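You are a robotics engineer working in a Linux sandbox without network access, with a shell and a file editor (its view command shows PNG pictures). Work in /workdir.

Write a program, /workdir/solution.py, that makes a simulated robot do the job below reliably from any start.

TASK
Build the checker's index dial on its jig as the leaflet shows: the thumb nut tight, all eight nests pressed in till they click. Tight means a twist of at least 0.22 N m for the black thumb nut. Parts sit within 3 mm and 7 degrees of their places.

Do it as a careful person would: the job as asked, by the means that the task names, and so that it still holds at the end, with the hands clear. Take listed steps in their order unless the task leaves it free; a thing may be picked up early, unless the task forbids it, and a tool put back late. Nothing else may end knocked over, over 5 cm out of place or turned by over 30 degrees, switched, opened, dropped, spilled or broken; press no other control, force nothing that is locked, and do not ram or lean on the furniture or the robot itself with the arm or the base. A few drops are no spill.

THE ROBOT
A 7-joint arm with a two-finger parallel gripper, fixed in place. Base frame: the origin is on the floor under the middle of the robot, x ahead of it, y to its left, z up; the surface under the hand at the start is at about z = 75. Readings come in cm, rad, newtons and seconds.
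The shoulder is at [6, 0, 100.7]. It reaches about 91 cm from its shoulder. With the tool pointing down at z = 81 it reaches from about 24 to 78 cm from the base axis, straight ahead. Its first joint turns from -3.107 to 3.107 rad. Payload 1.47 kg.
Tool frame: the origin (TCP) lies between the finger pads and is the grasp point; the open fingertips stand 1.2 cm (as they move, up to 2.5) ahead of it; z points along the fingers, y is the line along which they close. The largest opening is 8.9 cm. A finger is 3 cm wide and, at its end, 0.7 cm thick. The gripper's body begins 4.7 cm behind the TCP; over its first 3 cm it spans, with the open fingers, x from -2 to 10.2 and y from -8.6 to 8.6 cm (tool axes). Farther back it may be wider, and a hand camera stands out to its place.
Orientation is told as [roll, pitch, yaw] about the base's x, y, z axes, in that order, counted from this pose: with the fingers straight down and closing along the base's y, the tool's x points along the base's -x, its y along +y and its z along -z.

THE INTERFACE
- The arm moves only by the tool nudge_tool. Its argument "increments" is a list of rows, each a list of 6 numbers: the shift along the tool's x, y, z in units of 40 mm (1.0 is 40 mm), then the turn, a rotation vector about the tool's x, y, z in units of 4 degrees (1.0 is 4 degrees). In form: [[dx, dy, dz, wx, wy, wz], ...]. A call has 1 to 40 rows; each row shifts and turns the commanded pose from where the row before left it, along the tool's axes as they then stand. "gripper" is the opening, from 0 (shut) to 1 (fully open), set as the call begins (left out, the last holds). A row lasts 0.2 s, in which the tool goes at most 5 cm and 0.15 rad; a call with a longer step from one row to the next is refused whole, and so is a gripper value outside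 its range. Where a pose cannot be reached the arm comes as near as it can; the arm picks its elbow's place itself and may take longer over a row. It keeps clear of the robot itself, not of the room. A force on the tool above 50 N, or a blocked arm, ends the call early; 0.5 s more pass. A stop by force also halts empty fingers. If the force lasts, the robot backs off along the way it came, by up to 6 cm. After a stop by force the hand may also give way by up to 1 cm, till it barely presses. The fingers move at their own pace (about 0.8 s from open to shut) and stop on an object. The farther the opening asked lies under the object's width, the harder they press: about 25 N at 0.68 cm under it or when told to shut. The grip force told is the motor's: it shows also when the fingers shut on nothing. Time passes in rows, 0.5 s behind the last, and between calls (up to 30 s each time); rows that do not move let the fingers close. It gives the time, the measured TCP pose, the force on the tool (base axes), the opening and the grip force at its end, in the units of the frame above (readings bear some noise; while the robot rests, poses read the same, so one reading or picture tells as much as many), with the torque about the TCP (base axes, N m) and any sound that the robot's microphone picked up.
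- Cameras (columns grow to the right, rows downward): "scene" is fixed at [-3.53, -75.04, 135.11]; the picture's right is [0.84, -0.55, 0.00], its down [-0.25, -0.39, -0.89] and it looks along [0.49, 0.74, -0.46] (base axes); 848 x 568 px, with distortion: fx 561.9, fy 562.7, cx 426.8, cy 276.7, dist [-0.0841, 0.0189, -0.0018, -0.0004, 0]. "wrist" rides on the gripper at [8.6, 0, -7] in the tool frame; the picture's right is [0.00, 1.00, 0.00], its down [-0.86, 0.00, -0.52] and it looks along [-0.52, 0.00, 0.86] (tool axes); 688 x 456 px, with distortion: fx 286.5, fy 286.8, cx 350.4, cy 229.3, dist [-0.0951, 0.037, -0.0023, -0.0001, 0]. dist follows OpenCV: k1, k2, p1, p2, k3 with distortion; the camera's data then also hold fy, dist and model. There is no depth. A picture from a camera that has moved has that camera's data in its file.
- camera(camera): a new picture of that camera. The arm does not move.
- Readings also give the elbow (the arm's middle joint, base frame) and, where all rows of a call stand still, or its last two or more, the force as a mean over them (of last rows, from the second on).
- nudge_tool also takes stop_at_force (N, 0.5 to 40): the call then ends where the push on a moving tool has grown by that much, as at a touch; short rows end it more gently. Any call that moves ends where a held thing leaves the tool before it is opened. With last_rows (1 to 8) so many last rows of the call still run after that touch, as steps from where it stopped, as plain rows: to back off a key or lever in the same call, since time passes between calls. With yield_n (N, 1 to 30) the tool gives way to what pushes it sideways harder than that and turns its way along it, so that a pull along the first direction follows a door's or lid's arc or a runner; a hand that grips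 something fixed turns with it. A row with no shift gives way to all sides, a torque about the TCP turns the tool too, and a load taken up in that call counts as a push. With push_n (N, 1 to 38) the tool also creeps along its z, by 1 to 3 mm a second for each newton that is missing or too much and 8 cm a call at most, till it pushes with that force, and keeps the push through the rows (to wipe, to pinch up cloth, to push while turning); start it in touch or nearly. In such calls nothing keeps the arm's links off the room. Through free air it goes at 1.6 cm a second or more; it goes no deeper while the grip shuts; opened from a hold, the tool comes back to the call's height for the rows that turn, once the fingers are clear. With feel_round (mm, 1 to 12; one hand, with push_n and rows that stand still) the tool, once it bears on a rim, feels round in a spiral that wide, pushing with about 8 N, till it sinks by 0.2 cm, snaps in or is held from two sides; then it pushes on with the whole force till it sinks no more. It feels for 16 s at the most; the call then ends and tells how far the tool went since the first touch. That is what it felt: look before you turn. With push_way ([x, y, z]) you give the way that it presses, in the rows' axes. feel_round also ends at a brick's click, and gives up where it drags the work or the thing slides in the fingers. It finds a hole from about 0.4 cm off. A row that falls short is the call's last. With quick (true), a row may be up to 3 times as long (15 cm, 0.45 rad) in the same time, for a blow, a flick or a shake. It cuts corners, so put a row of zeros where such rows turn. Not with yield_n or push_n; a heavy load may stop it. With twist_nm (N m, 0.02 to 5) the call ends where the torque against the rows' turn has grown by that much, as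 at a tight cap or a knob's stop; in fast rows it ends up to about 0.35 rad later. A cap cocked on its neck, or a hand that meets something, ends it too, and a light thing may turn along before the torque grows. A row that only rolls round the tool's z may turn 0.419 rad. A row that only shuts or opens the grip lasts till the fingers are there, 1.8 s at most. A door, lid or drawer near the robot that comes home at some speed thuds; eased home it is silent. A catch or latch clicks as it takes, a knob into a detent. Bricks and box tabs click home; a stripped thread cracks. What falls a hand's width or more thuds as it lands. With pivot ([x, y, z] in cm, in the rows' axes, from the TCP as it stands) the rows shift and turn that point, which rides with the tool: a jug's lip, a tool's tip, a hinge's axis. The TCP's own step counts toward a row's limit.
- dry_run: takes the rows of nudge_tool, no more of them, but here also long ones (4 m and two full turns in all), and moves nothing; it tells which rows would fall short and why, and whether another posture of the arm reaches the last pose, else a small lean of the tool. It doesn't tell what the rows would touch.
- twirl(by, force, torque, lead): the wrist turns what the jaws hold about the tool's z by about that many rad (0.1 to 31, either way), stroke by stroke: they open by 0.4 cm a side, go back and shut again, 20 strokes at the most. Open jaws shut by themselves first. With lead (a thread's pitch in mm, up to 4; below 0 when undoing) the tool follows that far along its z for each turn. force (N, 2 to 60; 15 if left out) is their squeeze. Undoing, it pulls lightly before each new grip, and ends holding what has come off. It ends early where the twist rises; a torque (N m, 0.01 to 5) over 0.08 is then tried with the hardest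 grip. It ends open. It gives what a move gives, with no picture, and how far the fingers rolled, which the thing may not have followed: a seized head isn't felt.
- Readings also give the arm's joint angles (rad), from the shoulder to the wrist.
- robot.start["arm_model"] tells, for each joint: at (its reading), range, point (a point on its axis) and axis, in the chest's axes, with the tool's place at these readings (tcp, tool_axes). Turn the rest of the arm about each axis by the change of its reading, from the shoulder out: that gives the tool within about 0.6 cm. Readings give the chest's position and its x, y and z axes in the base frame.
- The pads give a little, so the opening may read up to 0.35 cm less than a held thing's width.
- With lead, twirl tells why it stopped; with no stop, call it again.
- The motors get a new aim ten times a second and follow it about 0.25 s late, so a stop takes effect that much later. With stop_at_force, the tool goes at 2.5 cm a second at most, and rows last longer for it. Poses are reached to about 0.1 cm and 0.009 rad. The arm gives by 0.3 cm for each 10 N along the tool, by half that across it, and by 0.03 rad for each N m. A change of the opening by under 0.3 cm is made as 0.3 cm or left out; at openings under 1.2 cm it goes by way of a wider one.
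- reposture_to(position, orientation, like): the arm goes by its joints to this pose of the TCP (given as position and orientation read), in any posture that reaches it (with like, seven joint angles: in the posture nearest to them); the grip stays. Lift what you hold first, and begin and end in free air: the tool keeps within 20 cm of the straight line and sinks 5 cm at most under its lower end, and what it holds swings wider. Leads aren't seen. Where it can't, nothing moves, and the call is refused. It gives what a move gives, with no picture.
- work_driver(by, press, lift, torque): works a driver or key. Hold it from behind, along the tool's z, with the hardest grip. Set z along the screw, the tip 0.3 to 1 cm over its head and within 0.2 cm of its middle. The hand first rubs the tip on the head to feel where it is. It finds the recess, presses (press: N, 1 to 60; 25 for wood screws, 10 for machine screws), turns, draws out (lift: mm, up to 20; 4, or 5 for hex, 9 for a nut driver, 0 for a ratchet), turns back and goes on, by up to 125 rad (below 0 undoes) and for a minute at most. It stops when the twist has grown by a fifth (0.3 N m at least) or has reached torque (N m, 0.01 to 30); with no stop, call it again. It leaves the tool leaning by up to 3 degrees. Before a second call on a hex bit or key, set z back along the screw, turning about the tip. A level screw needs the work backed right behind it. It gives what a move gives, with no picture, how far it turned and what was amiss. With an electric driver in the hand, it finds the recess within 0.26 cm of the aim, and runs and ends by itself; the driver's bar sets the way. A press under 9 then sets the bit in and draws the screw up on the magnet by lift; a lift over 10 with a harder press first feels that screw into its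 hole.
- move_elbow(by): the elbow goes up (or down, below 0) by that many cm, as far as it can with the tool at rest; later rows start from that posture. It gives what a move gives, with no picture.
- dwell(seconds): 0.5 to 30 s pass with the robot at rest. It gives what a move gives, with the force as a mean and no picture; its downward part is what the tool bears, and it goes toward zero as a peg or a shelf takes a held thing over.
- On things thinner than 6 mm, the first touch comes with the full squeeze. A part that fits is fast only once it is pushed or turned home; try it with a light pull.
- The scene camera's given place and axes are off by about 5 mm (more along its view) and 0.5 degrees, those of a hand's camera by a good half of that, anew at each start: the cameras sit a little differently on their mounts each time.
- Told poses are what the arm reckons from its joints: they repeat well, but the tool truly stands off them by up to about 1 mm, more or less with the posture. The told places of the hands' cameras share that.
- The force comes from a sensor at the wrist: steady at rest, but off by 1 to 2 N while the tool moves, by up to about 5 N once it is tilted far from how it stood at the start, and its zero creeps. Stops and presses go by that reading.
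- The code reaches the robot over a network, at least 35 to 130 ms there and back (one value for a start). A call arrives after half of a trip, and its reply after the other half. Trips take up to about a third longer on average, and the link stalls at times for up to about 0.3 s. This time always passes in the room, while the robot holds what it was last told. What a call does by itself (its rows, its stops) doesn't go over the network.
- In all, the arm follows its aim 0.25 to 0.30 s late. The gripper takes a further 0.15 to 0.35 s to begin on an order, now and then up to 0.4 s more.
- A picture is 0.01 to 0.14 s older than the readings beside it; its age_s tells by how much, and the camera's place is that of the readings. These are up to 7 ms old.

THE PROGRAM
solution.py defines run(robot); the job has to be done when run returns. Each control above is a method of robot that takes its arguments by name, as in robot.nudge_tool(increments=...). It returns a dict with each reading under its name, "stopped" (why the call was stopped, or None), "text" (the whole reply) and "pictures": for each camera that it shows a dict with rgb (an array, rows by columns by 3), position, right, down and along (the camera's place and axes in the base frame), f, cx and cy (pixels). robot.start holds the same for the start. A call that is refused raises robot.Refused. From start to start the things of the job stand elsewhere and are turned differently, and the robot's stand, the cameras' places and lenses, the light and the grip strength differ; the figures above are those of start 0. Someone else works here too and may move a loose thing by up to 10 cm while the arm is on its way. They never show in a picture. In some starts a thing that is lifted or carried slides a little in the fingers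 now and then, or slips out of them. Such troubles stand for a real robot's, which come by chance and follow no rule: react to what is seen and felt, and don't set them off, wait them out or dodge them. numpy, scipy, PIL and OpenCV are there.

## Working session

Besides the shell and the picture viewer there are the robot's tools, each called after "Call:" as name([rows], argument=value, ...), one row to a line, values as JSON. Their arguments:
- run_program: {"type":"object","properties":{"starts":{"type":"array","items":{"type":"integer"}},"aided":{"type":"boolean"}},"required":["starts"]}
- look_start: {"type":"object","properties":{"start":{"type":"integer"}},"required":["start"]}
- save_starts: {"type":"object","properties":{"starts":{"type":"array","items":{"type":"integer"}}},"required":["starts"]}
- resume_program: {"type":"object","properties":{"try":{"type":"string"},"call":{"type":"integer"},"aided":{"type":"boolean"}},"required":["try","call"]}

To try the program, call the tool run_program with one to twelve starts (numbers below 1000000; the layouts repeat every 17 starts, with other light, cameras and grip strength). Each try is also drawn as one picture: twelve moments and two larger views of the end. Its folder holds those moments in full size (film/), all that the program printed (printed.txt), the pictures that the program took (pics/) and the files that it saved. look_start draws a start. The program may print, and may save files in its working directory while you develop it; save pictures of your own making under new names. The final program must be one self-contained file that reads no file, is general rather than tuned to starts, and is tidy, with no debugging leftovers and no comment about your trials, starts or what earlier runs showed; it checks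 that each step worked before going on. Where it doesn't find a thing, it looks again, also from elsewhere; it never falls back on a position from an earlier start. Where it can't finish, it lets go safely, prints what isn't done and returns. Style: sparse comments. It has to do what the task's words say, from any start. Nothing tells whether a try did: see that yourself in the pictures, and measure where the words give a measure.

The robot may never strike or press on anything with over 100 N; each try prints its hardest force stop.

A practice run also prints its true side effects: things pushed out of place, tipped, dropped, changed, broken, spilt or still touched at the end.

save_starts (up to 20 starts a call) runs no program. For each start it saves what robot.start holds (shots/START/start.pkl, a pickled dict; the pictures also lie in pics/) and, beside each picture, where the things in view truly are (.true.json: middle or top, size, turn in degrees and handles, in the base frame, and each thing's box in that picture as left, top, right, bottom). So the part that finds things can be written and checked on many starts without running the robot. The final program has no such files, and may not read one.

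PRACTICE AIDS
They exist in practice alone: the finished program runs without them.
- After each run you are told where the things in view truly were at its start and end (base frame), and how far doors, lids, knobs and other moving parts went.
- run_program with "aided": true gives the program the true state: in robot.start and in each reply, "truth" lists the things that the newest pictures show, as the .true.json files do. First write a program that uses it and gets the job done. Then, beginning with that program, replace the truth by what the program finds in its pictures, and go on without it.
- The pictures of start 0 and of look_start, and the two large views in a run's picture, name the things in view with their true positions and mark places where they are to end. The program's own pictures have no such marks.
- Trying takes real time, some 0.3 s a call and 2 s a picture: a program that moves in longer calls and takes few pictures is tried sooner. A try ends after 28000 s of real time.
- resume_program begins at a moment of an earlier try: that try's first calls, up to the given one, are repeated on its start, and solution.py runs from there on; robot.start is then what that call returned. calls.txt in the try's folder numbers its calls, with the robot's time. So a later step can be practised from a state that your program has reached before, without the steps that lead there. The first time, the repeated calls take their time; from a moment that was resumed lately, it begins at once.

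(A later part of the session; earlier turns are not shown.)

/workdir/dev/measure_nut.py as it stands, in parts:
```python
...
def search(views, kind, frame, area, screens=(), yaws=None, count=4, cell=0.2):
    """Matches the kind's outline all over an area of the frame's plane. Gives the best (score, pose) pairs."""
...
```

```bash
cd /workdir && cat dev/ends.py && python dev/ends.py 074 && ls runs/066_start602214/pics | tail -8 && ls runs/066_start455001/pics | tail -8; ls dev | head -80
```

```text
import sys,glob,json,cv2,numpy as np,re
ims=[]
for d in sorted(glob.glob(f'/workdir/runs/{sys.argv[1]}_*')):
    f=sorted(glob.glob(d+'/pics/*_wrist.png'),key=lambda p:int(re.search(r'(\d+)_wrist',p)[1]))[-1]
    im=cv2.resize(cv2.imread(f),None,fx=.68,fy=.68,interpolation=cv2.INTER_AREA); cv2.putText(im,d.split('start')[-1],(5,25),0,.9,(0,255,255),2); ims.append(im)
while len(ims)%4: ims.append(0*ims[0])
cv2.imwrite('/workdir/dev/o.png',np.vstack([np.hstack(ims[k:k+4]) for k in range(0,len(ims),4)]))
696_wrist.json
696_wrist.png
700_wrist.json
700_wrist.png
711_wrist.json
711_wrist.png
717_wrist.json
717_wrist.png
589_wrist.json
589_wrist.png
593_wrist.json
593_wrist.png
602_wrist.json
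602_wrist.png
609_wrist.json
609_wrist.png
ALL.pkl
J.pkl
a.png
base.py
build.sh
cam.py
diag_dial.py
diag_gate.py
diag_gate2.py
diag_nut.py
diag_print.py
drop_all.py
drop_some.py
dropbuild.sh
ed.py
ends.py
final_v1.py
final_v2.py
final_v3.py
final_v4.py
g61.pkl
hook.py
kin.py
lg.py
m1.png
m2.png
measure_nut.py
miss.py
mon.py
mont.py
o.png
o1.txt
o118.png
o121.png
o2.png
o2.txt
o3.png
res.pkl
sol.py
src
src_before_strays
src_ctx7
src_v1
src_v3
t1.py
t10.py
t11.py
t12.py
t13.py
t14.py
t15.py
t16.py
t17.py
t18.py
t19.py
t2.py
t20.py
t21.py
t22.py
t23.py
t24.py
t25.py
t26.py
t27.py
t28.py
t29.py
t3.py
t30.py
t31.py
t32.py
t33.py
t34.py
t35.py
t36.py
t37.py
t38.py
t39.py
t4.py
t40.py
t41.py
```

View /workdir/dev/o.png

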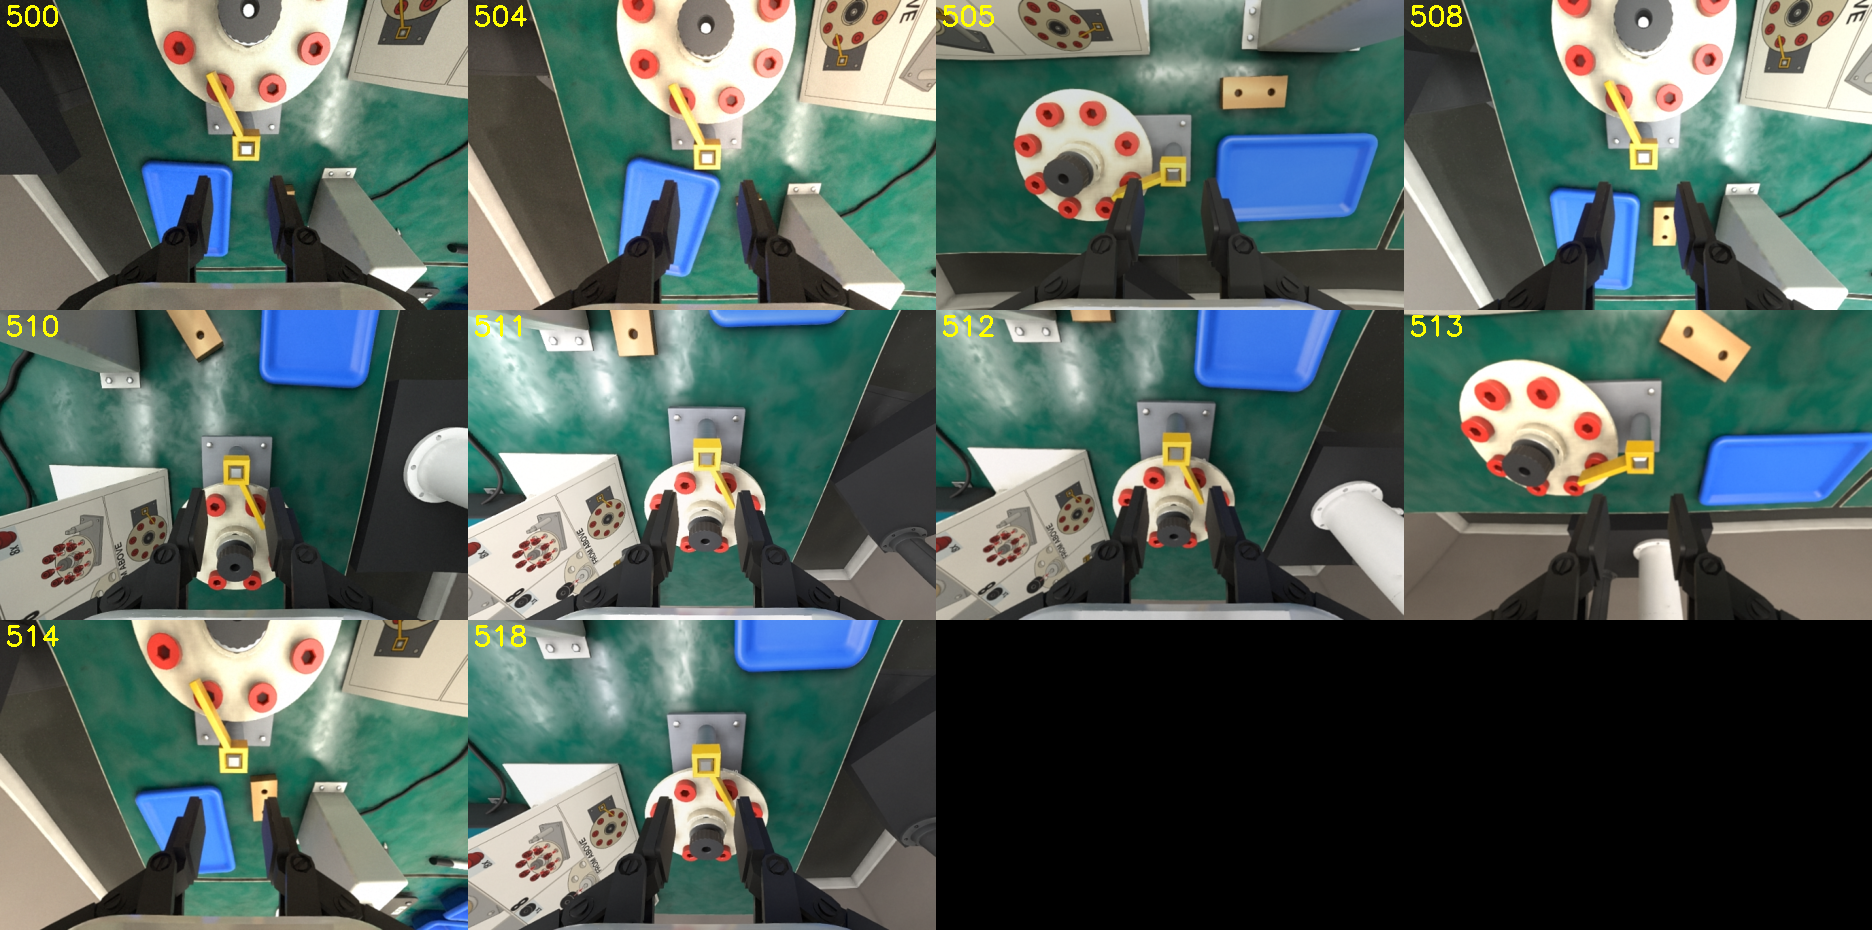

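```bash
cd /workdir && python - <<'E'
import glob,re,cv2,numpy as np
rows=[]
for s in (602214,455001):
    fs=sorted(glob.glob(f'runs/066_start{s}/pics/*_wrist.png'),key=lambda p:int(re.search(r'(\d+)_wrist',p)[1]))[-6:]
    ims=[]
    for f in fs:
        im=cv2.resize(cv2.imread(f),None,fx=.8,fy=.8,interpolation=cv2.INTER_AREA); cv2.putText(im,f'{s} '+f.split('/')[-1][:3],(5,25),0,.8,(0,255,255),2); ims.append(im)
    rows+= [np.hstack(ims[:3]),np.hstack(ims[3:])]
cv2.imwrite('dev/o2.png',np.vstack(rows))
E
cat dev/diag_nut.py; echo ------; cat dev/measure_nut.py; echo -----; grep -n -i twirl runs/074_start518/calls.txt | cut -c1-260; tail -3 runs/074_start518/calls.txt | cut -c1-200; ls -dlt --time-style=full-iso runs/* | head -24
```

```text
def run(robot):
    arm = Arm.__new__(Arm); arm.robot = robot; arm.sounds = ''; arm.note(robot.start); arm.aim = arm.state.copy()
    def yaw():
        t = robot.camera(camera='wrist')['truth']
        t = t['things'] if isinstance(t, dict) else t
        return next(x['yaw'] for x in t if 'nut' in x['name'])
    arm.call('nudge_tool', increments=[[0] * 6] * 3)
    zero, n0 = arm.reply['wrist_torque'][2], yaw()
    arm.grip(0)
    rows = []
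    for step, count in ((-4, 14), (3, 22)):
        for k in range(count):
            arm.call('nudge_tool', increments=[[0, 0, 0, 0, 0, step / 4], [0] * 6, [0] * 6])
            if step > 0:
                rows.append(((n0 - yaw() + 180) % 360 - 180, arm.reply['wrist_torque'][2] - zero))
    rows = np.array(rows)
    print('end yaw', n0, ' '.join(f'{a:.0f}:{t:.2f}' for a, t in rows))
    use = rows[rows[:, 1] > 0.06]
    print('slope, twist at the end angle', np.polyfit(use[:, 0], use[:, 1], 1).round(3))
    arm.grip(5.6)
------
"""Builds the index dial on its jig. Lengths are in cm, angles in rad, poses are 4 x 4 in the base frame."""
from collections import deque
from copy import copy
from dataclasses import dataclass, replace
from functools import cached_property, lru_cache
from itertools import product

import cv2
import numpy as np
from scipy.optimize import least_squares
from scipy.sparse.csgraph import dijkstra
from scipy.spatial import KDTree
from scipy.spatial.transform import Rotation

BENCH = 75.0
SHOULDER = np.array([6.0, 0.0, 100.7])
FULL_OPENING = 8.9
WRIST_LIMIT = 3.05
UP = np.array([0.0, 0.0, 1.0])
FINGERS_DOWN = np.diag([-1.0, 1.0, -1.0])
rad = np.radians
inv = np.linalg.inv
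norm = np.linalg.norm


class Trouble(Exception):
    """A step went wrong in a way that a new attempt may mend."""


class GiveUp(Exception):
    """The job cannot be finished."""


# ---------------------------------------------------------------- geometry

def wrap(angle, period=2 * np.pi):
    return (angle + period / 2) % period - period / 2


def unit(vectors):
    return vectors / (norm(vectors, axis=-1, keepdims=True) + 1e-12)


def dot(a, b):
    return (a * b).sum(-1, keepdims=True)


def pose(x=0.0, y=0.0, z=0.0, yaw=0.0, pitch=0.0, roll=0.0):
    T = np.eye(4)
    T[:3, :3] = Rotation.from_euler('xyz', [roll, pitch, yaw]).as_matrix()
    T[:3, 3] = x, y, z
    return T


def yaw_of(T):
    return np.arctan2(T[1, 0], T[0, 0])


def tilt_of(T):
    return np.arccos(np.clip(T[2, 2], -1, 1))


def apply(T, points):
    return np.asarray(points, float) @ T[:3, :3].T + T[:3, 3]


def raised(T, height):
    return pose(z=height) @ T


def nudged(T, step, frame):
    """T shifted along the frame's axes and turned about them."""
    change = np.eye(4)
    change[:3, :3], change[:3, 3] = Rotation.from_rotvec(step[3:]).as_matrix(), step[:3]
    return frame @ change @ inv(frame) @ T


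def distance(A, B):
    return norm(A[:3, 3] - B[:3, 3])


@dataclass
class Solid:
    """A box whose upright edges may be rounded, down to a cylinder."""
    T: np.ndarray
    half: np.ndarray
    radius: float = 0.0

    def at(self, T):
        return Solid(T @ self.T, self.half, self.radius)

    def grown(self, margin):
        return Solid(self.T, self.half + margin, self.radius + margin)

    def filled(self):
        """The solid with the room under it, which a hand that comes from above cannot use."""
        depth = max(self.T[2, 3] - self.half[2] - BENCH, 0) / 2 * (self.T[2, 2] > 0.999)
        return Solid(raised(self.T, -depth), self.half + depth * UP, self.radius) if depth else self

    def local(self, points):
        return (points - self.T[:3, 3]) @ self.T[:3, :3]

    def gap(self, points):
        q = np.abs(self.local(points)) - self.half
        side = q[..., :2] + self.radius
        side = norm(np.maximum(side, 0), axis=-1) + np.minimum(side.max(-1), 0) - self.radius
        return np.hypot(np.maximum(side, 0), np.maximum(q[..., 2], 0)) + np.minimum(np.maximum(side, q[..., 2]), 0)

    def hides(self, eye, points):
        start = self.local(eye)
        way = self.local(points) - start + 1e-9
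        a, b = (-self.half - start) / way, (self.half - start) / way
        enter, leave = np.minimum(a, b).max(-1), np.maximum(a, b).min(-1)
        enter, leave = np.maximum(enter, 0), np.minimum(leave, 1)
        if self.radius < self.half[:2].max():
            return enter < leave
        nearest = np.clip(-(way[..., :2] @ start[:2]) / (way[..., :2] ** 2).sum(-1), enter, leave)
        return (enter < leave) & (norm(start[:2] + nearest[..., None] * way[..., :2], axis=-1) < self.radius)

    def base(self):
        """The outline of its underside."""
        x, y, z = self.half
        rows = circle(x, -z, n=int(12 * x) + 12) if self.radius else rectangle(-x, x, -y, y, -z)
        return np.c_[apply(self.T, rows[:, :3]), rows[:, 3:6] @ self.T[:3, :3].T, rows[:, 6]]

    def skin(self, spacing):
        axes = [np.linspace(-h, h, int(np.ceil(2 * h / spacing)) + 1) for h in self.half]
        grid = np.stack(np.meshgrid(*axes), -1).reshape(-1, 3)
        grid = grid[np.isclose(np.abs(grid), self.half).any(1)]
        core = np.clip(grid[:, :2], self.radius - self.half[:2], self.half[:2] - self.radius)
        rim = grid[:, :2] - core
        grid[:, :2] = core + rim * np.minimum(1, self.radius / (norm(rim, axis=1, keepdims=True) + 1e-9))
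        return apply(self.T, grid)


def box(x0, x1, y0, y1, z0, z1, radius=0.0):
    low, high = np.array([x0, y0, z0], float), np.array([x1, y1, z1], float)
    return Solid(pose(*(low + high) / 2), np.abs(high - low) / 2, radius)


def cylinder(r, z0, z1, x=0.0, y=0.0):
    return box(x - r, x + r, y - r, y + r, z0, z1, r)


# An outline is an array of rows: a point, the level normal that points out of the part, and
# a flag for edges at the foot of a wall, which show only where the wall faces the camera.

def circle(r, z, x=0.0, y=0.0, n=36, hole=False, foot=False):
    a = (np.arange(n) + 0.5) * 2 * np.pi / n
    out = np.c_[np.cos(a), np.sin(a), np.zeros(n)]
    return np.c_[out * r + [x, y, z], -out if hole else out, np.full(n, foot)]


def lines(corners, z, spacing=0.35, foot=False):
    """Edges from corner to corner, with the part on their left."""
    rows = []
    for a, b in zip(np.array(corners[:-1], float), np.array(corners[1:], float)):
        length = norm(b - a)
        way = (b - a) / length
        for t in np.linspace(0.15, length - 0.15, max(2, round(length / spacing))):
            rows.append([*(a + t * way), z, way[1], -way[0], 0, foot])
    return np.array(rows)


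def rectangle(x0, x1, y0, y1, z, spacing=0.35, hole=False):
    corners = [(x0, y0), (x1, y0), (x1, y1), (x0, y1), (x0, y0)]
    return lines(corners[::-1] if hole else corners, z, spacing)


# ---------------------------------------------------------------- the things of the job

BRIGHT, RED, BLUE, NOT_GREEN = (0.6, 0.2, 0.2), (1.0, 0.0, 0.0), (0.0, -1.0, 1.0), (1.0, -1.0, 0.0)


@dataclass(eq=False)
class Kind:
    name: str
    outline: np.ndarray
    level: float                # height of the face that is searched for
    channel: tuple              # mix of colours in which that face stands out
    solids: tuple = ()
    period: float = 0.0         # turn after which it looks the same; 0 if round
    colour: str = ''
    width: float = 0.0          # across the grip
    band: tuple = (0.0, 0.0)    # heights between which the fingers may hold it
    offsets: tuple = (0.0,)     # how far off the middle of the pads it may be held
    drop: float = 0.0           # height over its seat at which the hand can go no lower

    @property
    def top(self):
        return self.outline[self.outline[:, 6] == 0]

    @cached_property
    def rims(self):
        return np.vstack([self.top] + [solid.base() for solid in self.solids])

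    @property
    def radius(self):
        return norm(self.outline[:, :2], axis=1).max()

    @property
    def middle(self):
        return self.level / 2 * UP

    def edges(self, eye):
        """Points and directions of the clear edges that show from an eye above, all in the thing's own frame."""
        facing = dot(unit(eye - self.outline[:, :3]), self.outline[:, 3:6])[:, 0] > 0.3
        rows = self.outline[facing | (self.outline[:, 6] == 0)]
        return rows[:, :3], np.cross(UP, rows[:, 3:6])

    def all_edges(self, eye):
        """The same for an eye on any side, with the flanks."""
        flanks = [side * s.radius * unit(np.cross(UP, eye)) + (s.T[2, 3] + z) * UP for s in self.solids if s.radius
                  for side in (-1, 1) for z in np.arange(0.15 - s.half[2], s.half[2] - 0.1, 0.2)]
        points = np.vstack([self.rims[:, :3], *flanks])
        ways = np.vstack([np.cross(UP, self.rims[:, 3:6])] + [UP] * len(flanks))
        rays = points + np.array([0.2, 0.5, 1, 2, 3])[:, None, None] * unit(eye - points)
        shown = np.min([solid.gap(rays) for solid in self.solids], axis=(0, 1)) > -0.03
        return points[shown], ways[shown]


POST, DOWEL_CIRCLE, NEST_CIRCLE = 11.0, 1.9, 6.4
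NEST_PLACES = [(NEST_CIRCLE * np.cos(a), NEST_CIRCLE * np.sin(a)) for a in rad(22.5 + 45 * np.arange(8))]
NUT_TORQUE, THREAD_LEAD = 0.3, 1.5     # N m, mm
BLADE = pose(yaw=rad(205))

JIG = Kind('jig', np.vstack([rectangle(-5.93, 13.45, -4.95, 4.95, 1.18, 0.6), circle(2.46, 2.0, n=48),
                             circle(1.16, 7.77, POST, n=24), rectangle(POST - 0.5, POST + 0.5, -0.5, 0.5, 10, 0.25),
                             circle(0.4, 9.5, n=12)]), 1.18, BRIGHT,
           (box(-6, 13.5, -5, 5, 0, 1.2), *[cylinder(0.45, 0, 1.6, x, y) for x in (-4.8, 12.3) for y in (-3.8, 3.8)],
            cylinder(2.5, 0, 2), box(-0.7, 0.7, -1, 1, 0, 5.2), cylinder(0.6, 0, 9.5),
            cylinder(1.2, 0, 7.8, POST), box(POST - 0.7, POST + 0.7, -0.7, 0.7, 0, 10)), 2 * np.pi)
LEAFLET = Kind('leaflet', lines([(-21, 1.5), (-21, 0), (21, 0), (21, 1.5)], 0.3, 0.5), 0.3, RED,
               (box(-21.5, 21.5, 0, 1, 0, 30).at(pose(roll=rad(-27))), box(-21.5, 21.5, 0.2, 19.5, 0, 1),
                box(-21.5, 21.5, 9, 19.5, 0, 18)), 2 * np.pi)
MAST = Kind('mast', np.vstack([lines([(-8, 5.6), (-8, 0), (-6, 0)], 0.2), lines([(-6, 0), (6, 0)], 0.2),
                               lines([(6, 0), (8, 0), (8, 2)], 0.2)]), 0.2, RED,
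            (box(-6, 6, -0.1, 6.1, 0, 16.5), box(-8, 8, 0, 6, 0, 0.7), cylinder(1.4, 0, 90, 0, 3)), 2 * np.pi)
BLOCK = Kind('dowel block', rectangle(-4.22, 4.22, -1.99, 1.99, 1.8), 1.8, RED,
             (box(-4.2, 4.2, -2, 2, 0, 1.8),), np.pi, 'warm')
TRAY = Kind('nest tray', rectangle(-12.3, 12.3, -7.35, 7.35, 1.2, 0.6), 1.2, BLUE,
            (box(-11, 11, -6.1, 6.1, 0, 0.3), *[box(-12.3, 12.3, 6.1 * s, 7.35 * s, 0, 1.4) for s in (-1, 1)],
             *[box(11 * s, 12.3 * s, -7.35, 7.35, 0, 1.4) for s in (-1, 1)]), np.pi, 'blue')

THRUST_RING = Kind('thrust ring', np.vstack([circle(2.69, 1, n=48), circle(1.27, 0.94, n=28, hole=True),
                                             circle(2.68, 0.1, foot=True)]), 1.0, RED,
                   (cylinder(2.7, 0, 1),), 0, 'warm', 5.4, (0.25, 1.0), drop=0.55)
HUB = Kind('hub', np.vstack([circle(2.8, 2.37, n=48), rectangle(-0.8, 0.8, -1.1, 1.1, 2.4, 0.25, hole=True),
                             *[circle(0.5, 2.4, x, n=12, hole=True) for x in (-DOWEL_CIRCLE, DOWEL_CIRCLE)],
                             circle(2.79, 0.05, foot=True)]), 2.4, BRIGHT,
           (cylinder(2.8, 0, 2.4),), np.pi, 'pale', 5.6, (0.35, 2.4))
DOWEL = Kind('dowel', np.vstack([circle(0.29, 3.79, n=16), circle(0.4, 3.67, n=16, foot=True),
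                                 circle(0.4, 0.1, n=40, foot=True)]), 3.8, BRIGHT,
             (cylinder(0.4, 0, 3.8),), 0, 'pale', 0.8, (1.65, 3.8), (0.75, -0.75), drop=1.0)
DIAL = Kind('dial', np.vstack([circle(8.5, 0.78, n=72), *[circle(1.0, 0.78, *p, n=14, hole=True) for p in NEST_PLACES],
                               circle(0.66, 2.16, n=16, hole=True),
                               *[circle(0.46, 2.16, x, n=16, hole=True) for x in (-DOWEL_CIRCLE, DOWEL_CIRCLE)]]),
            0.78, BRIGHT, (cylinder(8.5, 0, 0.8), cylinder(2.7, 0.8, 2.2)), np.pi, 'pale', 5.4, (1.0, 2.2))
CLAMP_RING = Kind('clamp ring', np.vstack([circle(2.29, 0.97, n=48), circle(0.73, 1, n=24, hole=True),
                                           circle(2.27, 0.03, foot=True)]), 1.0, BRIGHT,
                  (cylinder(2.3, 0, 1),), 0, 'pale', 4.6, (0.2, 1.0), (0.0, -1.0))
NUT = Kind('thumb nut', np.vstack([circle(2.06, 2.2, n=48), circle(0.59, 2.2, n=16, hole=True),
                                   circle(2.08, 0.82, foot=True)]), 2.2, NOT_GREEN,
           (cylinder(2.1, 0.8, 2.2), cylinder(1.15, 0, 0.8)), 0, 'dark', 4.2, (0.5, 2.2))
NEST = Kind('nest', np.vstack([circle(1.3, 2), circle(0.49, 1.96, n=12, hole=True),
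                               circle(1.01, 0.28, n=24, foot=True)]), 2.0, RED,
            (cylinder(1.3, 0.8, 2), cylinder(0.95, 0, 0.8)), 0, 'red', 2.6, (0.65, 2.0), drop=0.3)
BLADE_CORNERS = apply(BLADE, [(1.7, -0.25, 0), (7.4, -0.25, 0), (7.4, 0.25, 0), (1.7, 0.25, 0)])[:, :2]
GATE = Kind('gate', np.vstack([lines([(-1.3, -1.3), (1.3, -1.3), (1.3, 1.3), (-1.3, 1.3), (-1.3, -0.2)], 2, 0.25),
                               rectangle(-0.85, 0.85, -0.85, 0.85, 2, 0.3, hole=True), lines(BLADE_CORNERS, 2)]),
            2.0, RED, (box(-1.3, 1.3, -1.3, 1.3, 0, 2), box(1, 7.4, -0.25, 0.25, 0, 2).at(BLADE)),
            2 * np.pi, 'warm', 2.6, (0.4, 2.0), (0.0, 1.45, -1.45))
TWO_FACED = THRUST_RING, HUB, DOWEL, CLAMP_RING

CHECKER = box(-42, 3, 31, 70, 0, 46)
COLUMN = cylinder(7.5, 60, 112, *SHOULDER[:2])


@dataclass(eq=False)
class Thing:
    kind: Kind
    T: np.ndarray
    stray: bool = False         # has fallen and does not stand as it did

    @property
    def middle(self):
        return apply(self.T, self.kind.middle)

    @property
    def lies(self):
        return tilt_of(self.T) > rad(40)

    def solids(self):
        return [solid.at(self.T) for solid in self.kind.solids]


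def flipped(kind, T):
    return T @ pose(z=kind.level, roll=np.pi)


def fingertip(opening):
    """How far the fingertips stand ahead of the TCP."""
    return np.sqrt(5.5 ** 2 - (opening / 2 - 0.9) ** 2) - 2.96


@lru_cache(maxsize=None)
def hand_solids(opening):
    y, tip = opening / 2, fingertip(opening)
    solids = [box(-2.3, 2.3, -5, 5, -8, -4.7, 1.5), box(-3.4, 3.4, -5.5, 5.5, -13, -8, 2.5)]
    for side in (-1, 1):
        for half, thick, far, near in ((1.5, 0.8, 0, 2), (1.5, 1.3, 2, 4), (1.4, 3.2, 4, 6), (1.2, 4.2, 6, 9)):
            solids.append(box(-half, half, side * y, side * (y + thick), tip - near, tip - far))
    return solids


@lru_cache(maxsize=None)
def hand_points(opening, spacing):
    others = [box(-5.6, -2.5, -1.6, 1.6, -12.8, -8.3), box(7.2, 11, -1.8, 1.8, -9.3, -5.3), box(3, 7.2, -1, 1, -13, -9),
              cylinder(4.0, -20, -13), box(-1.3, 1.3, -5.8, 5.8, -18, -15.3), cylinder(4.6, -30, -20)]
    return np.vstack([s.skin(spacing if min(s.half) < 0.7 else 2 * spacing) for s in hand_solids(opening) + others])
< truncated lines 344-1465 >
        state = state_of(thing.T @ grasp)
        reached = arm.move(above(state, 4.5)) and arm.move(state, 0.3, stop_at_force=5)
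        if reached and kind is DOWEL and thing.lies:
            reached = arm.move(above(state, -0.5), 0.05, stop_at_force=4)
        if not reached:
            if not thing.stray or arm.state[2] > state[2] + 0.25:
                raise Trouble('the fingers met something')
            arm.move(above(arm.aim, 0.1))
        arm.grip(width - 0.8)
        if kind is DOWEL and arm.gap < 0.3:
            self.release()
            self.astray |= thing.stray
            self.loose.remove(thing)
            return
        T, share, screens = thing.T, 1, self.screens()
        hidden = any(s.hides(apply(arm.tool, arm.lens), apply(T, kind.level * UP)) for s in screens)
        if not (hidden or thing.stray or kind is DOWEL):
            views, spread = [arm.picture()], (0.1, 0.1, 0, 0, 0, 0.05 * bool(kind.period))
            twists = rad([0, -4, 4] if kind is GATE else [0])
            T, share = best_of(fit(views, kind, T @ pose(yaw=yaw), spread, (6, 3, 2), screens) for yaw in twists)
        if abs(arm.gap - width) > 0.4 or share < 0.4:
            raise Trouble('the fingers did not close on the part')
        self.loose.remove(thing)
        self.held, self.origin, self.astray = Thing(kind, inv(arm.tool) @ T), replace(thing, T=T), True
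        self.held.T[1, 3] -= self.held.middle[1]
        if kind is NUT and norm((T - self.jig)[:2, 3]) < 0.6:
            self.unscrew()
        if not (arm.move(above(arm.aim, 2.5), 0.5, stop_at_force=20) and arm.move(above(arm.aim, HOVER - 2.5), 2)):
            raise Trouble('the part could not be lifted')

    def sight(self, thing):
        """Takes a close picture of the thing and corrects its pose."""
        views, screens = [self.arm.picture()], self.screens()
        base = thing
        if thing.kind is DOWEL:
            base = next(other for other in self.loose if other.kind is BLOCK)
        kind, half = base.kind, base.kind.radius + 1.5
        yaws = rad([-6, 0, 6] if kind.period else [0])
        guesses = [base.T, search(views, kind, base.T, (-half, half, -half, half), screens, yaws, 1, 0.1)[0][1]]
        spread = 0.4, 0.4, 0, 0, 0, 0.08 * bool(kind.period)
        T, share = best_of(fit(views, kind, guess, spread, (6, 4, 3, 2), screens) for guess in guesses)
        if share < 0.55 or kind is DIAL and abs(yaw_of(inv(T) @ dial_by_its_dowel_holes(views, T))) > 0.1:
            raise Trouble('the part is not where it was')
        thing.T, base.T = T @ inv(base.T) @ thing.T, T

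    def check_grip(self):
        """Looks at the held thing and follows it if it has slid in the fingers."""
        arm = self.arm
        if not self.holding():
            raise Trouble('the part slipped out of the fingers')
        if tilt_of(arm.tool @ self.held.T) > rad(5):
            return
        T, share = pose_in_hand(arm.picture(), self.held.kind, arm.tool @ self.held.T)
        if share > 0.5:
            self.held.T = inv(arm.tool) @ T
            self.held.T[1, 3] = 0

    # -- setting

    def goal_for(self, place):
        return state_of(place @ inv(self.held.T))

    def hover(self, place, least=CARRY):
        self.travel(above(self.goal_for(place), max(least - place[2, 3], HOVER)))
        self.check_grip()
        return self.goal_for(place)

    def insert(self, place, entry):
        lowest = self.goal_for(place)[2] + self.held.kind.drop
        for _ in range(3):
            goal = self.hover(place)
            self.arm.move(above(goal, entry + 0.6), 2)
            if self.slide_home(goal, max(lowest - goal[2], 0) if self.held.kind.drop else 0):
                return
            self.draw_out()
        raise Trouble('the part does not go in')

    def lower(self, height):
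        self.arm.move(np.r_[self.arm.aim[:2], height, self.arm.aim[3:]], 0.1, stop_at_force=6)

    def slide_home(self, goal, drop):
        """Lowers the held thing till it is that far over its seat, and feels for the way in wherever it catches."""
        arm = self.arm
        for _ in range(3):
            start = arm.state[2]
            self.lower(goal[2] + (drop or -0.7))
            if self.holding() and arm.state[2] > goal[2] + drop + 0.2:
                arm.press(14, feel_round=4)
            off = arm.state - goal
            if not self.holding() or norm(off[:2]) > 0.6:
                return False
            if off[2] < drop + 0.2:
                return off[2] > -1.0
            if arm.state[2] > start - 0.3:
                return False
        return False

    def touch(self, kind, place, entry):
        """Lowers the shut fingertips on the part's top. Gives how far over its seat they meet it."""
        arm = self.arm
        self.set_jaws(0)
        top = raised(place, kind.level + fingertip(0))
        tools = [top @ tool_pose([0, 0, 0, yaw, 0, 0]) @ pose(offset)
                 for yaw in rad(np.arange(0, 360, 15)) for offset in kind.offsets]
        cost, states = awkwardness(tools, 0, self.solids())
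        goal = states[np.argmin(cost + 0.2 * effort(states, arm.aim))]
        self.travel(above(goal, HOVER))
        arm.move(above(goal, entry + 0.7), 2)
        self.lower(goal[2] - 0.8)
        return arm.state[2] - goal[2]

    def click_in(self, place):
        """Presses on the nest till it clicks."""
        arm = self.arm
        if -0.3 < self.touch(NEST, place, 0.8) < 0.7:
            for push in (24, 35):
                if 'snap' not in arm.sounds:
                    arm.press(push)
        self.draw_out()
        self.set_jaws(FULL_OPENING)

    def draw_out(self):
        """Raises the hand straight up, clear of the spindle."""
        arm = self.arm
        lowest = apply(arm.tool, self.riding_points())[:, 2].min()
        if lowest < CARRY - 1:
            arm.move(above(arm.aim, 3), 0.5)
            arm.move(above(arm.aim, max(CARRY - lowest - 3, 0)), 1.5)

    def start_thread(self, place):
        """Sets the nut on the thread and turns it without letting go, till it withstands a light pull."""
        arm = self.arm
        for aside in ((0, 0), (0.2, 0), (-0.2, 0), (0, 0.2), (0, -0.2)):
            turn = azimuth(place[:3, 3]) + rad(300) - self.goal_for(place)[3]
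            goal = self.hover(place @ pose(yaw=turn))
            goal[:2] += arm.tool[:2, :2] @ aside
            arm.move(above(goal, 1.6), 2)
            arm.move(above(goal, 0.3), 0.06, stop_at_force=4)
            arm.screw(rad(200), 5)
            arm.move(above(arm.aim, 0.15), 0.1)
            low = arm.state[2]
            arm.move(above(arm.aim, 0.6), 0.05, stop_at_force=5)
            if self.holding() and arm.state[2] < low + 0.2:
                return
            self.draw_out()
        raise Trouble('the nut does not take the thread')

    def screw_on(self, place):
        """Turns the nut down its thread till it has twice withstood the torque."""
        arm = self.arm
        self.start_thread(place)
        self.held = None
        arm.grip(NUT.width + PLAY)
        turned = tight = 0
        for _ in range(8):
            self.lower(place[2, 3] + NUT.band[0] + fingertip(NUT.width) + 0.3)
            arm.twirl(12, NUT_TORQUE)
            turned += arm.reply['fingers rolled']
            tight += 'torque asked' in (arm.reply['stopped'] or '')
            if tight == 2 or arm.gap < 1:
                break
        if tight < 2:
            raise Trouble('the nut does not come tight')
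        if turned < 15:
            raise Trouble('the nut has jammed on the thread')

    def unscrew(self):
        for _ in range(5):
            self.arm.twirl(-12, 1.0)
            if self.holding() and self.arm.gap < NUT.width + 0.3:
                return
        self.held = None
        raise Trouble('the nut does not come off')

    def release(self):
        if self.held:
            self.arm.grip(span(self.held.kind, inv(self.held.T)) + PLAY)
        self.held = None
        self.arm.move(above(self.arm.aim, 3), 1)
        self.arm.move(above(self.arm.aim, 5))

    def set_down(self, spot):
        goal = self.hover(spot, BENCH)
        self.arm.move(above(goal, 2.5), 2)
        self.arm.move(above(goal, -0.4), 0.12, stop_at_force=4)
        self.release()

    def put_back(self):
        """Frees the hand: what it holds goes back to where it came from."""
        if self.holding():
            self.draw_out()
            self.set_down(self.origin.T)
            self.loose.append(self.origin)
            self.astray = self.origin.stray
        else:
            self.held = None
            self.arm.grip(min(self.arm.gap + PLAY, FULL_OPENING))
            self.draw_out()

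    def confirm(self, step):
        """Checks that the part sits at its place: a dowel by touch, a nest by its click, and all in a picture."""
        kind, place = step.kind, self.place_of(step)
        if kind is NEST and 'snap' not in self.arm.sounds:
            self.click_in(place)
        if kind is DOWEL:
            there = abs(self.touch(DOWEL, place, 2.4)) < 0.35
            self.draw_out()
        else:
            there = self.seen_in_place(step) and (kind is not NEST or 'snap' in self.arm.sounds)
        if there:
            self.fixed.append(Thing(kind, self.place_of(step)))
        return there

    def seen_in_place(self, step):
        kind, points = step.kind, apply(self.place_of(step), step.kind.top[:, :3])
        screens = [s.grown(-0.05) for thing in self.fixed for s in thing.solids()]
        view = self.arm.picture()
        for again in range(3):
            if again or view.sees(points, screens).mean() < 0.6:
                eye = view.T[:3, 3]
                view = self.look(points.mean(0), 20, lambda v: v.sees(points, screens).mean()
                                 * min(norm(v.T[:3, 3] - eye) / 15, 1) ** bool(again)) or view
            if kind in (NUT, NEST):
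                self.follow_dial(view, screens)
            place, spread = self.place_of(step), (0.03, 0.03, 0.3, 0, 0, 0.03 * bool(kind.period))
            T, share = fit([view], kind, place, spread, (5, 3, 2), screens)
            # Only its colour tells the thrust ring from the bare flange under it.
            coloured_right = kind is not THRUST_RING or has_colour(face_colour([view], kind, T, screens), kind.colour)
            if share > 0.55 and coloured_right and norm((T - place)[:2, 3]) < 0.5 and -0.65 < (T - place)[2, 3] < 0.4:
                return True
        return False

    def follow_dial(self, view, screens):
        """The dial has some play on its dowels: its nests and its empty holes tell how it is turned now."""
        dial, *nests = [thing for thing in self.fixed if thing.kind in (DIAL, NEST)]
        outline = np.vstack([circle(8.5, 0.78, n=72), *[circle(1.3, 2, *p, n=18) for p in NEST_PLACES[:len(nests)]],
                             *[circle(1.0, 0.78, *p, n=14, hole=True) for p in NEST_PLACES[len(nests) + 1:]]])
        T, share = best_of(fit([view], replace(DIAL, outline=outline), self.jig @ pose(z=5.4, yaw=yaw),
                               (0.05, 0.05, 0, 0, 0, 0.02), (6, 3, 2), screens) for yaw in rad([0, -2.5, 2.5]))
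        if share > 0.6:
            dial.T = T
            for nest, place in zip(nests, NEST_PLACES):
                nest.T = T @ pose(*place)


def run(robot):
    job = Job(robot)
    try:
        job.build()
    except (GiveUp, robot.Refused) as reason:
        print(f'Stopping: {reason}')
    finally:
        job.stand_down()
        print('Not done: ' + '; '.join(step.title for step in job.left) if job.left else 'The index dial is built.')


def run(robot):
    arm = Arm.__new__(Arm); arm.robot = robot; arm.sounds = ''; arm.note(robot.start); arm.aim = arm.state.copy()
    xy = (46.5, 38.0) if arm.state[1] > 5 else (44.8, -1.0)
    goal = np.r_[xy, 83.6 + 0.8 + fingertip(4.2), 0, 0, 0]
    goal[3] = azimuth(goal) + np.clip(arm.state[3] - azimuth(arm.state), 1.0, 5.0)
    arm.grip(5.6)
    if arm.state[2] > 95:
        arm.move(above(goal, 12)); arm.move(above(goal, 3), 2)
    def show(tag):
        t = robot.camera(camera='wrist')['truth']
        t = t['things'] if isinstance(t, dict) else t
        print(tag, [(x['name'][:11], x['yaw']) for x in t if 'nut' in x['name'] or x['name'] == 'index dial'], arm.sounds)
        return t
    arm.move(np.r_[goal[:3], arm.aim[3:]], 0.3, stop_at_force=5)
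    print([x for x in show('before') if 'nut' in x['name']])
    for k, torque in enumerate((0.45, 0.45, 0.45, 0.45, 0.45, 0.45, 0.45, 0.45)):
        arm.move(np.r_[goal[:3], goal[3] + 0.047 * k, 0, 0], 0.3, stop_at_force=5)
        arm.twirl(1.5, torque)
        show(f"{torque} rolled {arm.reply['fingers rolled']} {(arm.reply['stopped'] or '')[:70]}")
-----
319:319 596.1 s twirl
321:321 651.9 s twirl
323:323 682.0 s twirl
325:325 696.1 s twirl
635 1168.7 s camera
636 1169.9 s nudge_tool
637 1171.5 s nudge_tool
drwxr-xr-x 4 agent agent 4096 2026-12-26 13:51:52.250261313 +0000 runs/074_start510
drwxr-xr-x 4 agent agent 4096 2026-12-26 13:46:48.478248501 +0000 runs/074_start508
drwxr-xr-x 4 agent agent 4096 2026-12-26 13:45:21.594244836 +0000 runs/074_start504
drwxr-xr-x 4 agent agent 4096 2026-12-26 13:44:44.954243290 +0000 runs/074_start500
drwxr-xr-x 4 agent agent 4096 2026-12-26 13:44:13.014241943 +0000 runs/074_start518
drwxr-xr-x 4 agent agent 4096 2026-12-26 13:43:59.134241358 +0000 runs/074_start513
drwxr-xr-x 4 agent agent 4096 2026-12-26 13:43:52.622241083 +0000 runs/074_start514
drwxr-xr-x 4 agent agent 4096 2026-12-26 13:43:49.682240959 +0000 runs/074_start511
drwxr-xr-x 4 agent agent 4096 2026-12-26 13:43:15.378239512 +0000 runs/074_start505
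drwxr-xr-x 4 agent agent 4096 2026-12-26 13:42:43.290238159 +0000 runs/074_start512
drwxr-xr-x 4 agent agent 4096 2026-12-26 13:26:33.286197246 +0000 runs/073_start141421
drwxr-xr-x 4 agent agent 4096 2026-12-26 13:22:37.542187302 +0000 runs/072_start141421
drwxr-xr-x 4 agent agent 4096 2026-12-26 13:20:39.382182319 +0000 runs/071_start141421
drwxr-xr-x 4 agent agent 4096 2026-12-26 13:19:02.202178220 +0000 runs/070_start141421
drwxr-xr-x 4 agent agent 4096 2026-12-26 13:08:24.630151328 +0000 runs/069_start271828
drwxr-xr-x 4 agent agent 4096 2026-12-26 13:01:57.550135002 +0000 runs/068_start141421
drwxr-xr-x 4 agent agent 4096 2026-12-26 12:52:40.034111487 +0000 runs/066_start141421
drwxr-xr-x 4 agent agent 4096 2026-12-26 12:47:15.730097808 +0000 runs/066_start161803
drwxr-xr-x 4 agent agent 4096 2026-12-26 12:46:58.346097075 +0000 runs/066_start577215
drwxr-xr-x 4 agent agent 4096 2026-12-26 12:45:27.974093263 +0000 runs/066_start736450
drwxr-xr-x 4 agent agent 4096 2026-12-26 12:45:23.834093088 +0000 runs/066_start808080
drwxr-xr-x 4 agent agent 4096 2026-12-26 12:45:10.510092526 +0000 runs/066_start602214
drwxr-xr-x 4 agent agent 4096 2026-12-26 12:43:42.242088803 +0000 runs/066_start299792
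drwxr-xr-x 4 agent agent 4096 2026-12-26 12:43:29.422088263 +0000 runs/066_start662607
```

View /workdir/dev/o2.png

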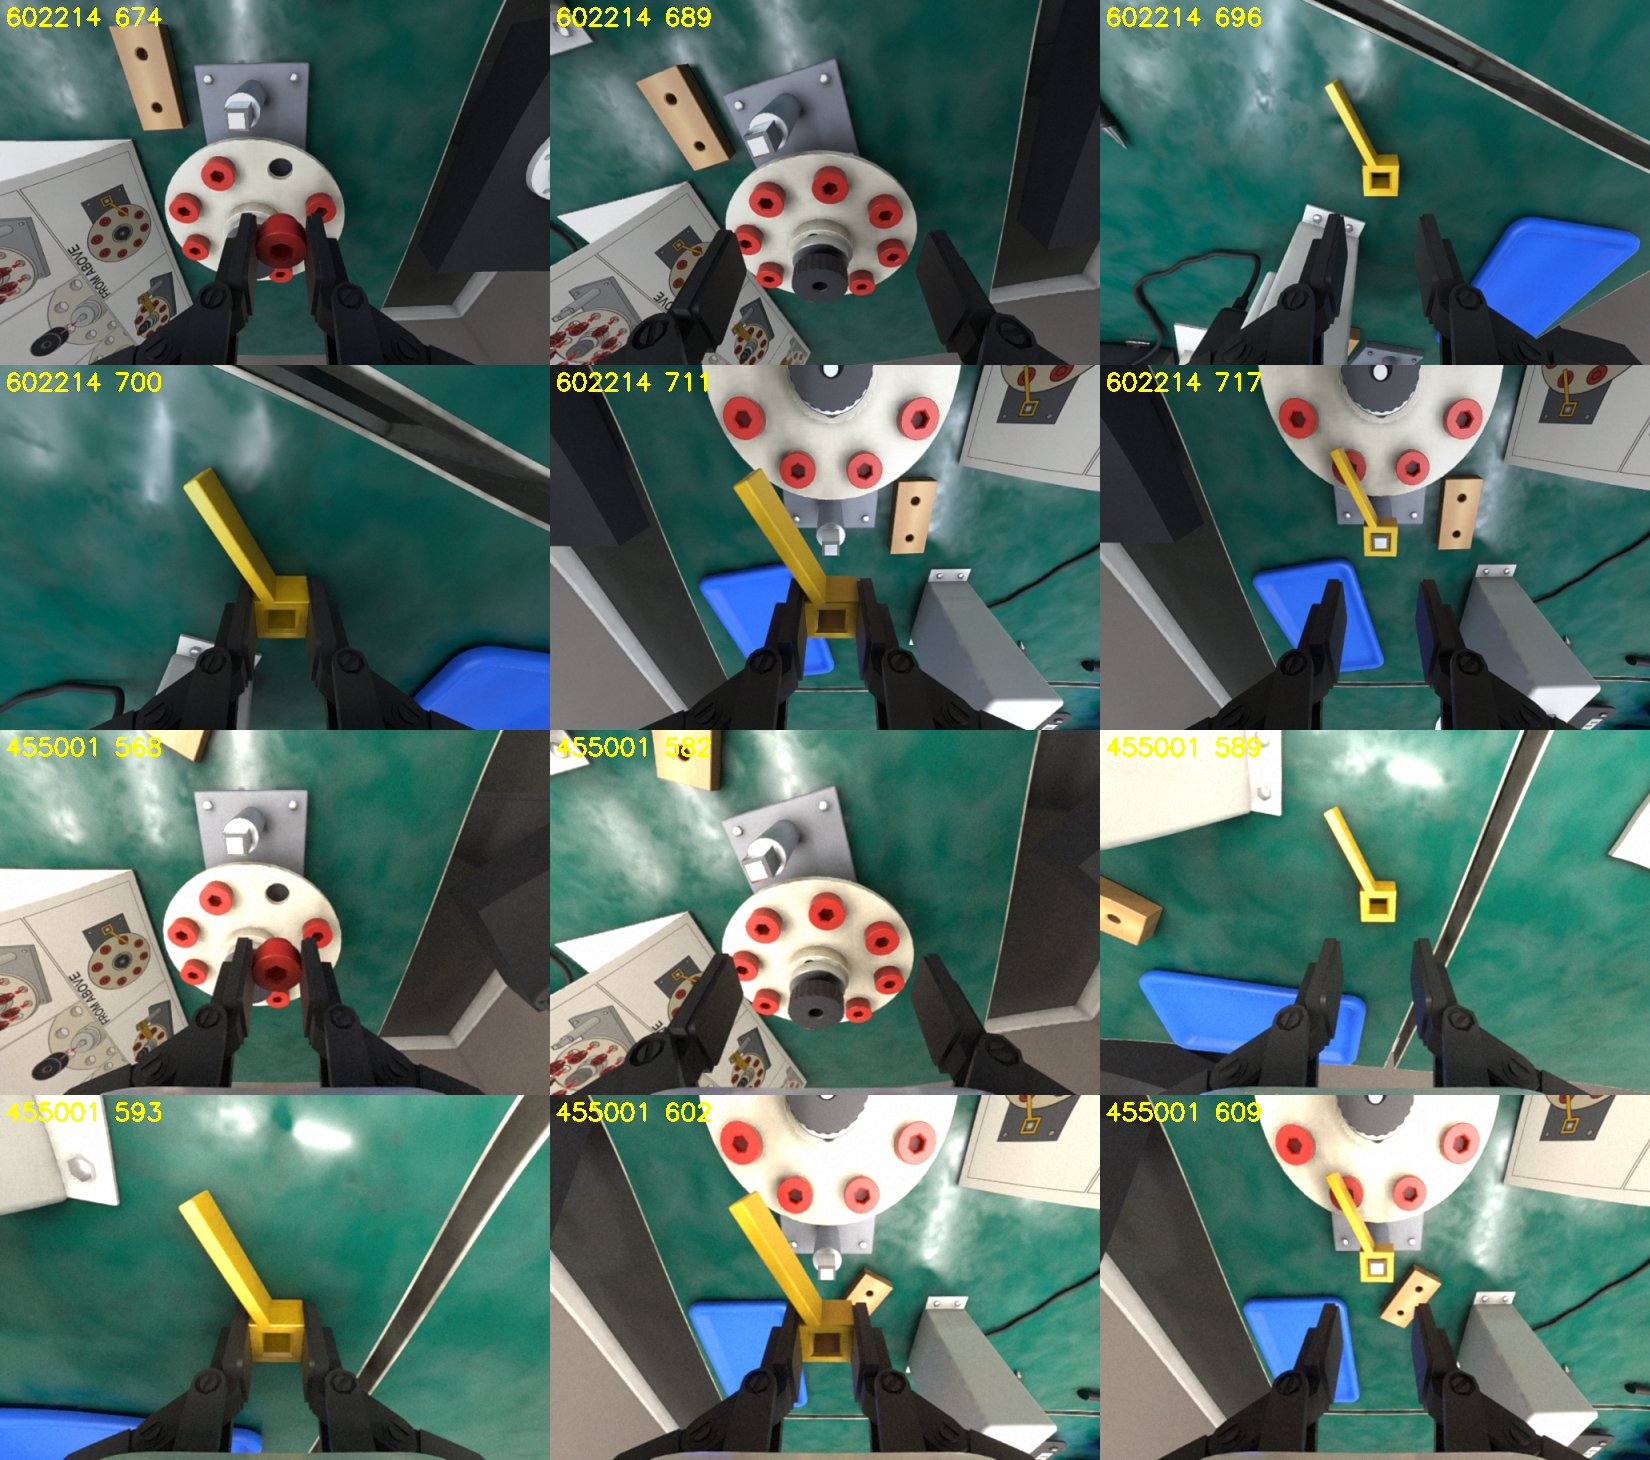

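```bash
cd /workdir && python - <<'E'
import glob,re,cv2,numpy as np
rows=[]
for s in (602214,455001):
    fs=sorted(glob.glob(f'runs/066_start{s}/pics/*_wrist.png'),key=lambda p:int(re.search(r'(\d+)_wrist',p)[1]))[-22:-6]
    ims=[]
    for f in fs:
        im=cv2.resize(cv2.imread(f),None,fx=.45,fy=.45,interpolation=cv2.INTER_AREA); cv2.putText(im,f'{s} '+f.split('/')[-1][:3],(5,18),0,.6,(0,255,255),2); ims.append(im)
    ims+= [0*ims[0]]*2
    rows+= [np.hstack(ims[k:k+6]) for k in (0,6,12)]
cv2.imwrite('dev/o2.png',np.vstack(rows))
E
cat dev/final_v4.py dev/diag_nut.py > solution.py
```

```text
(no output)
```

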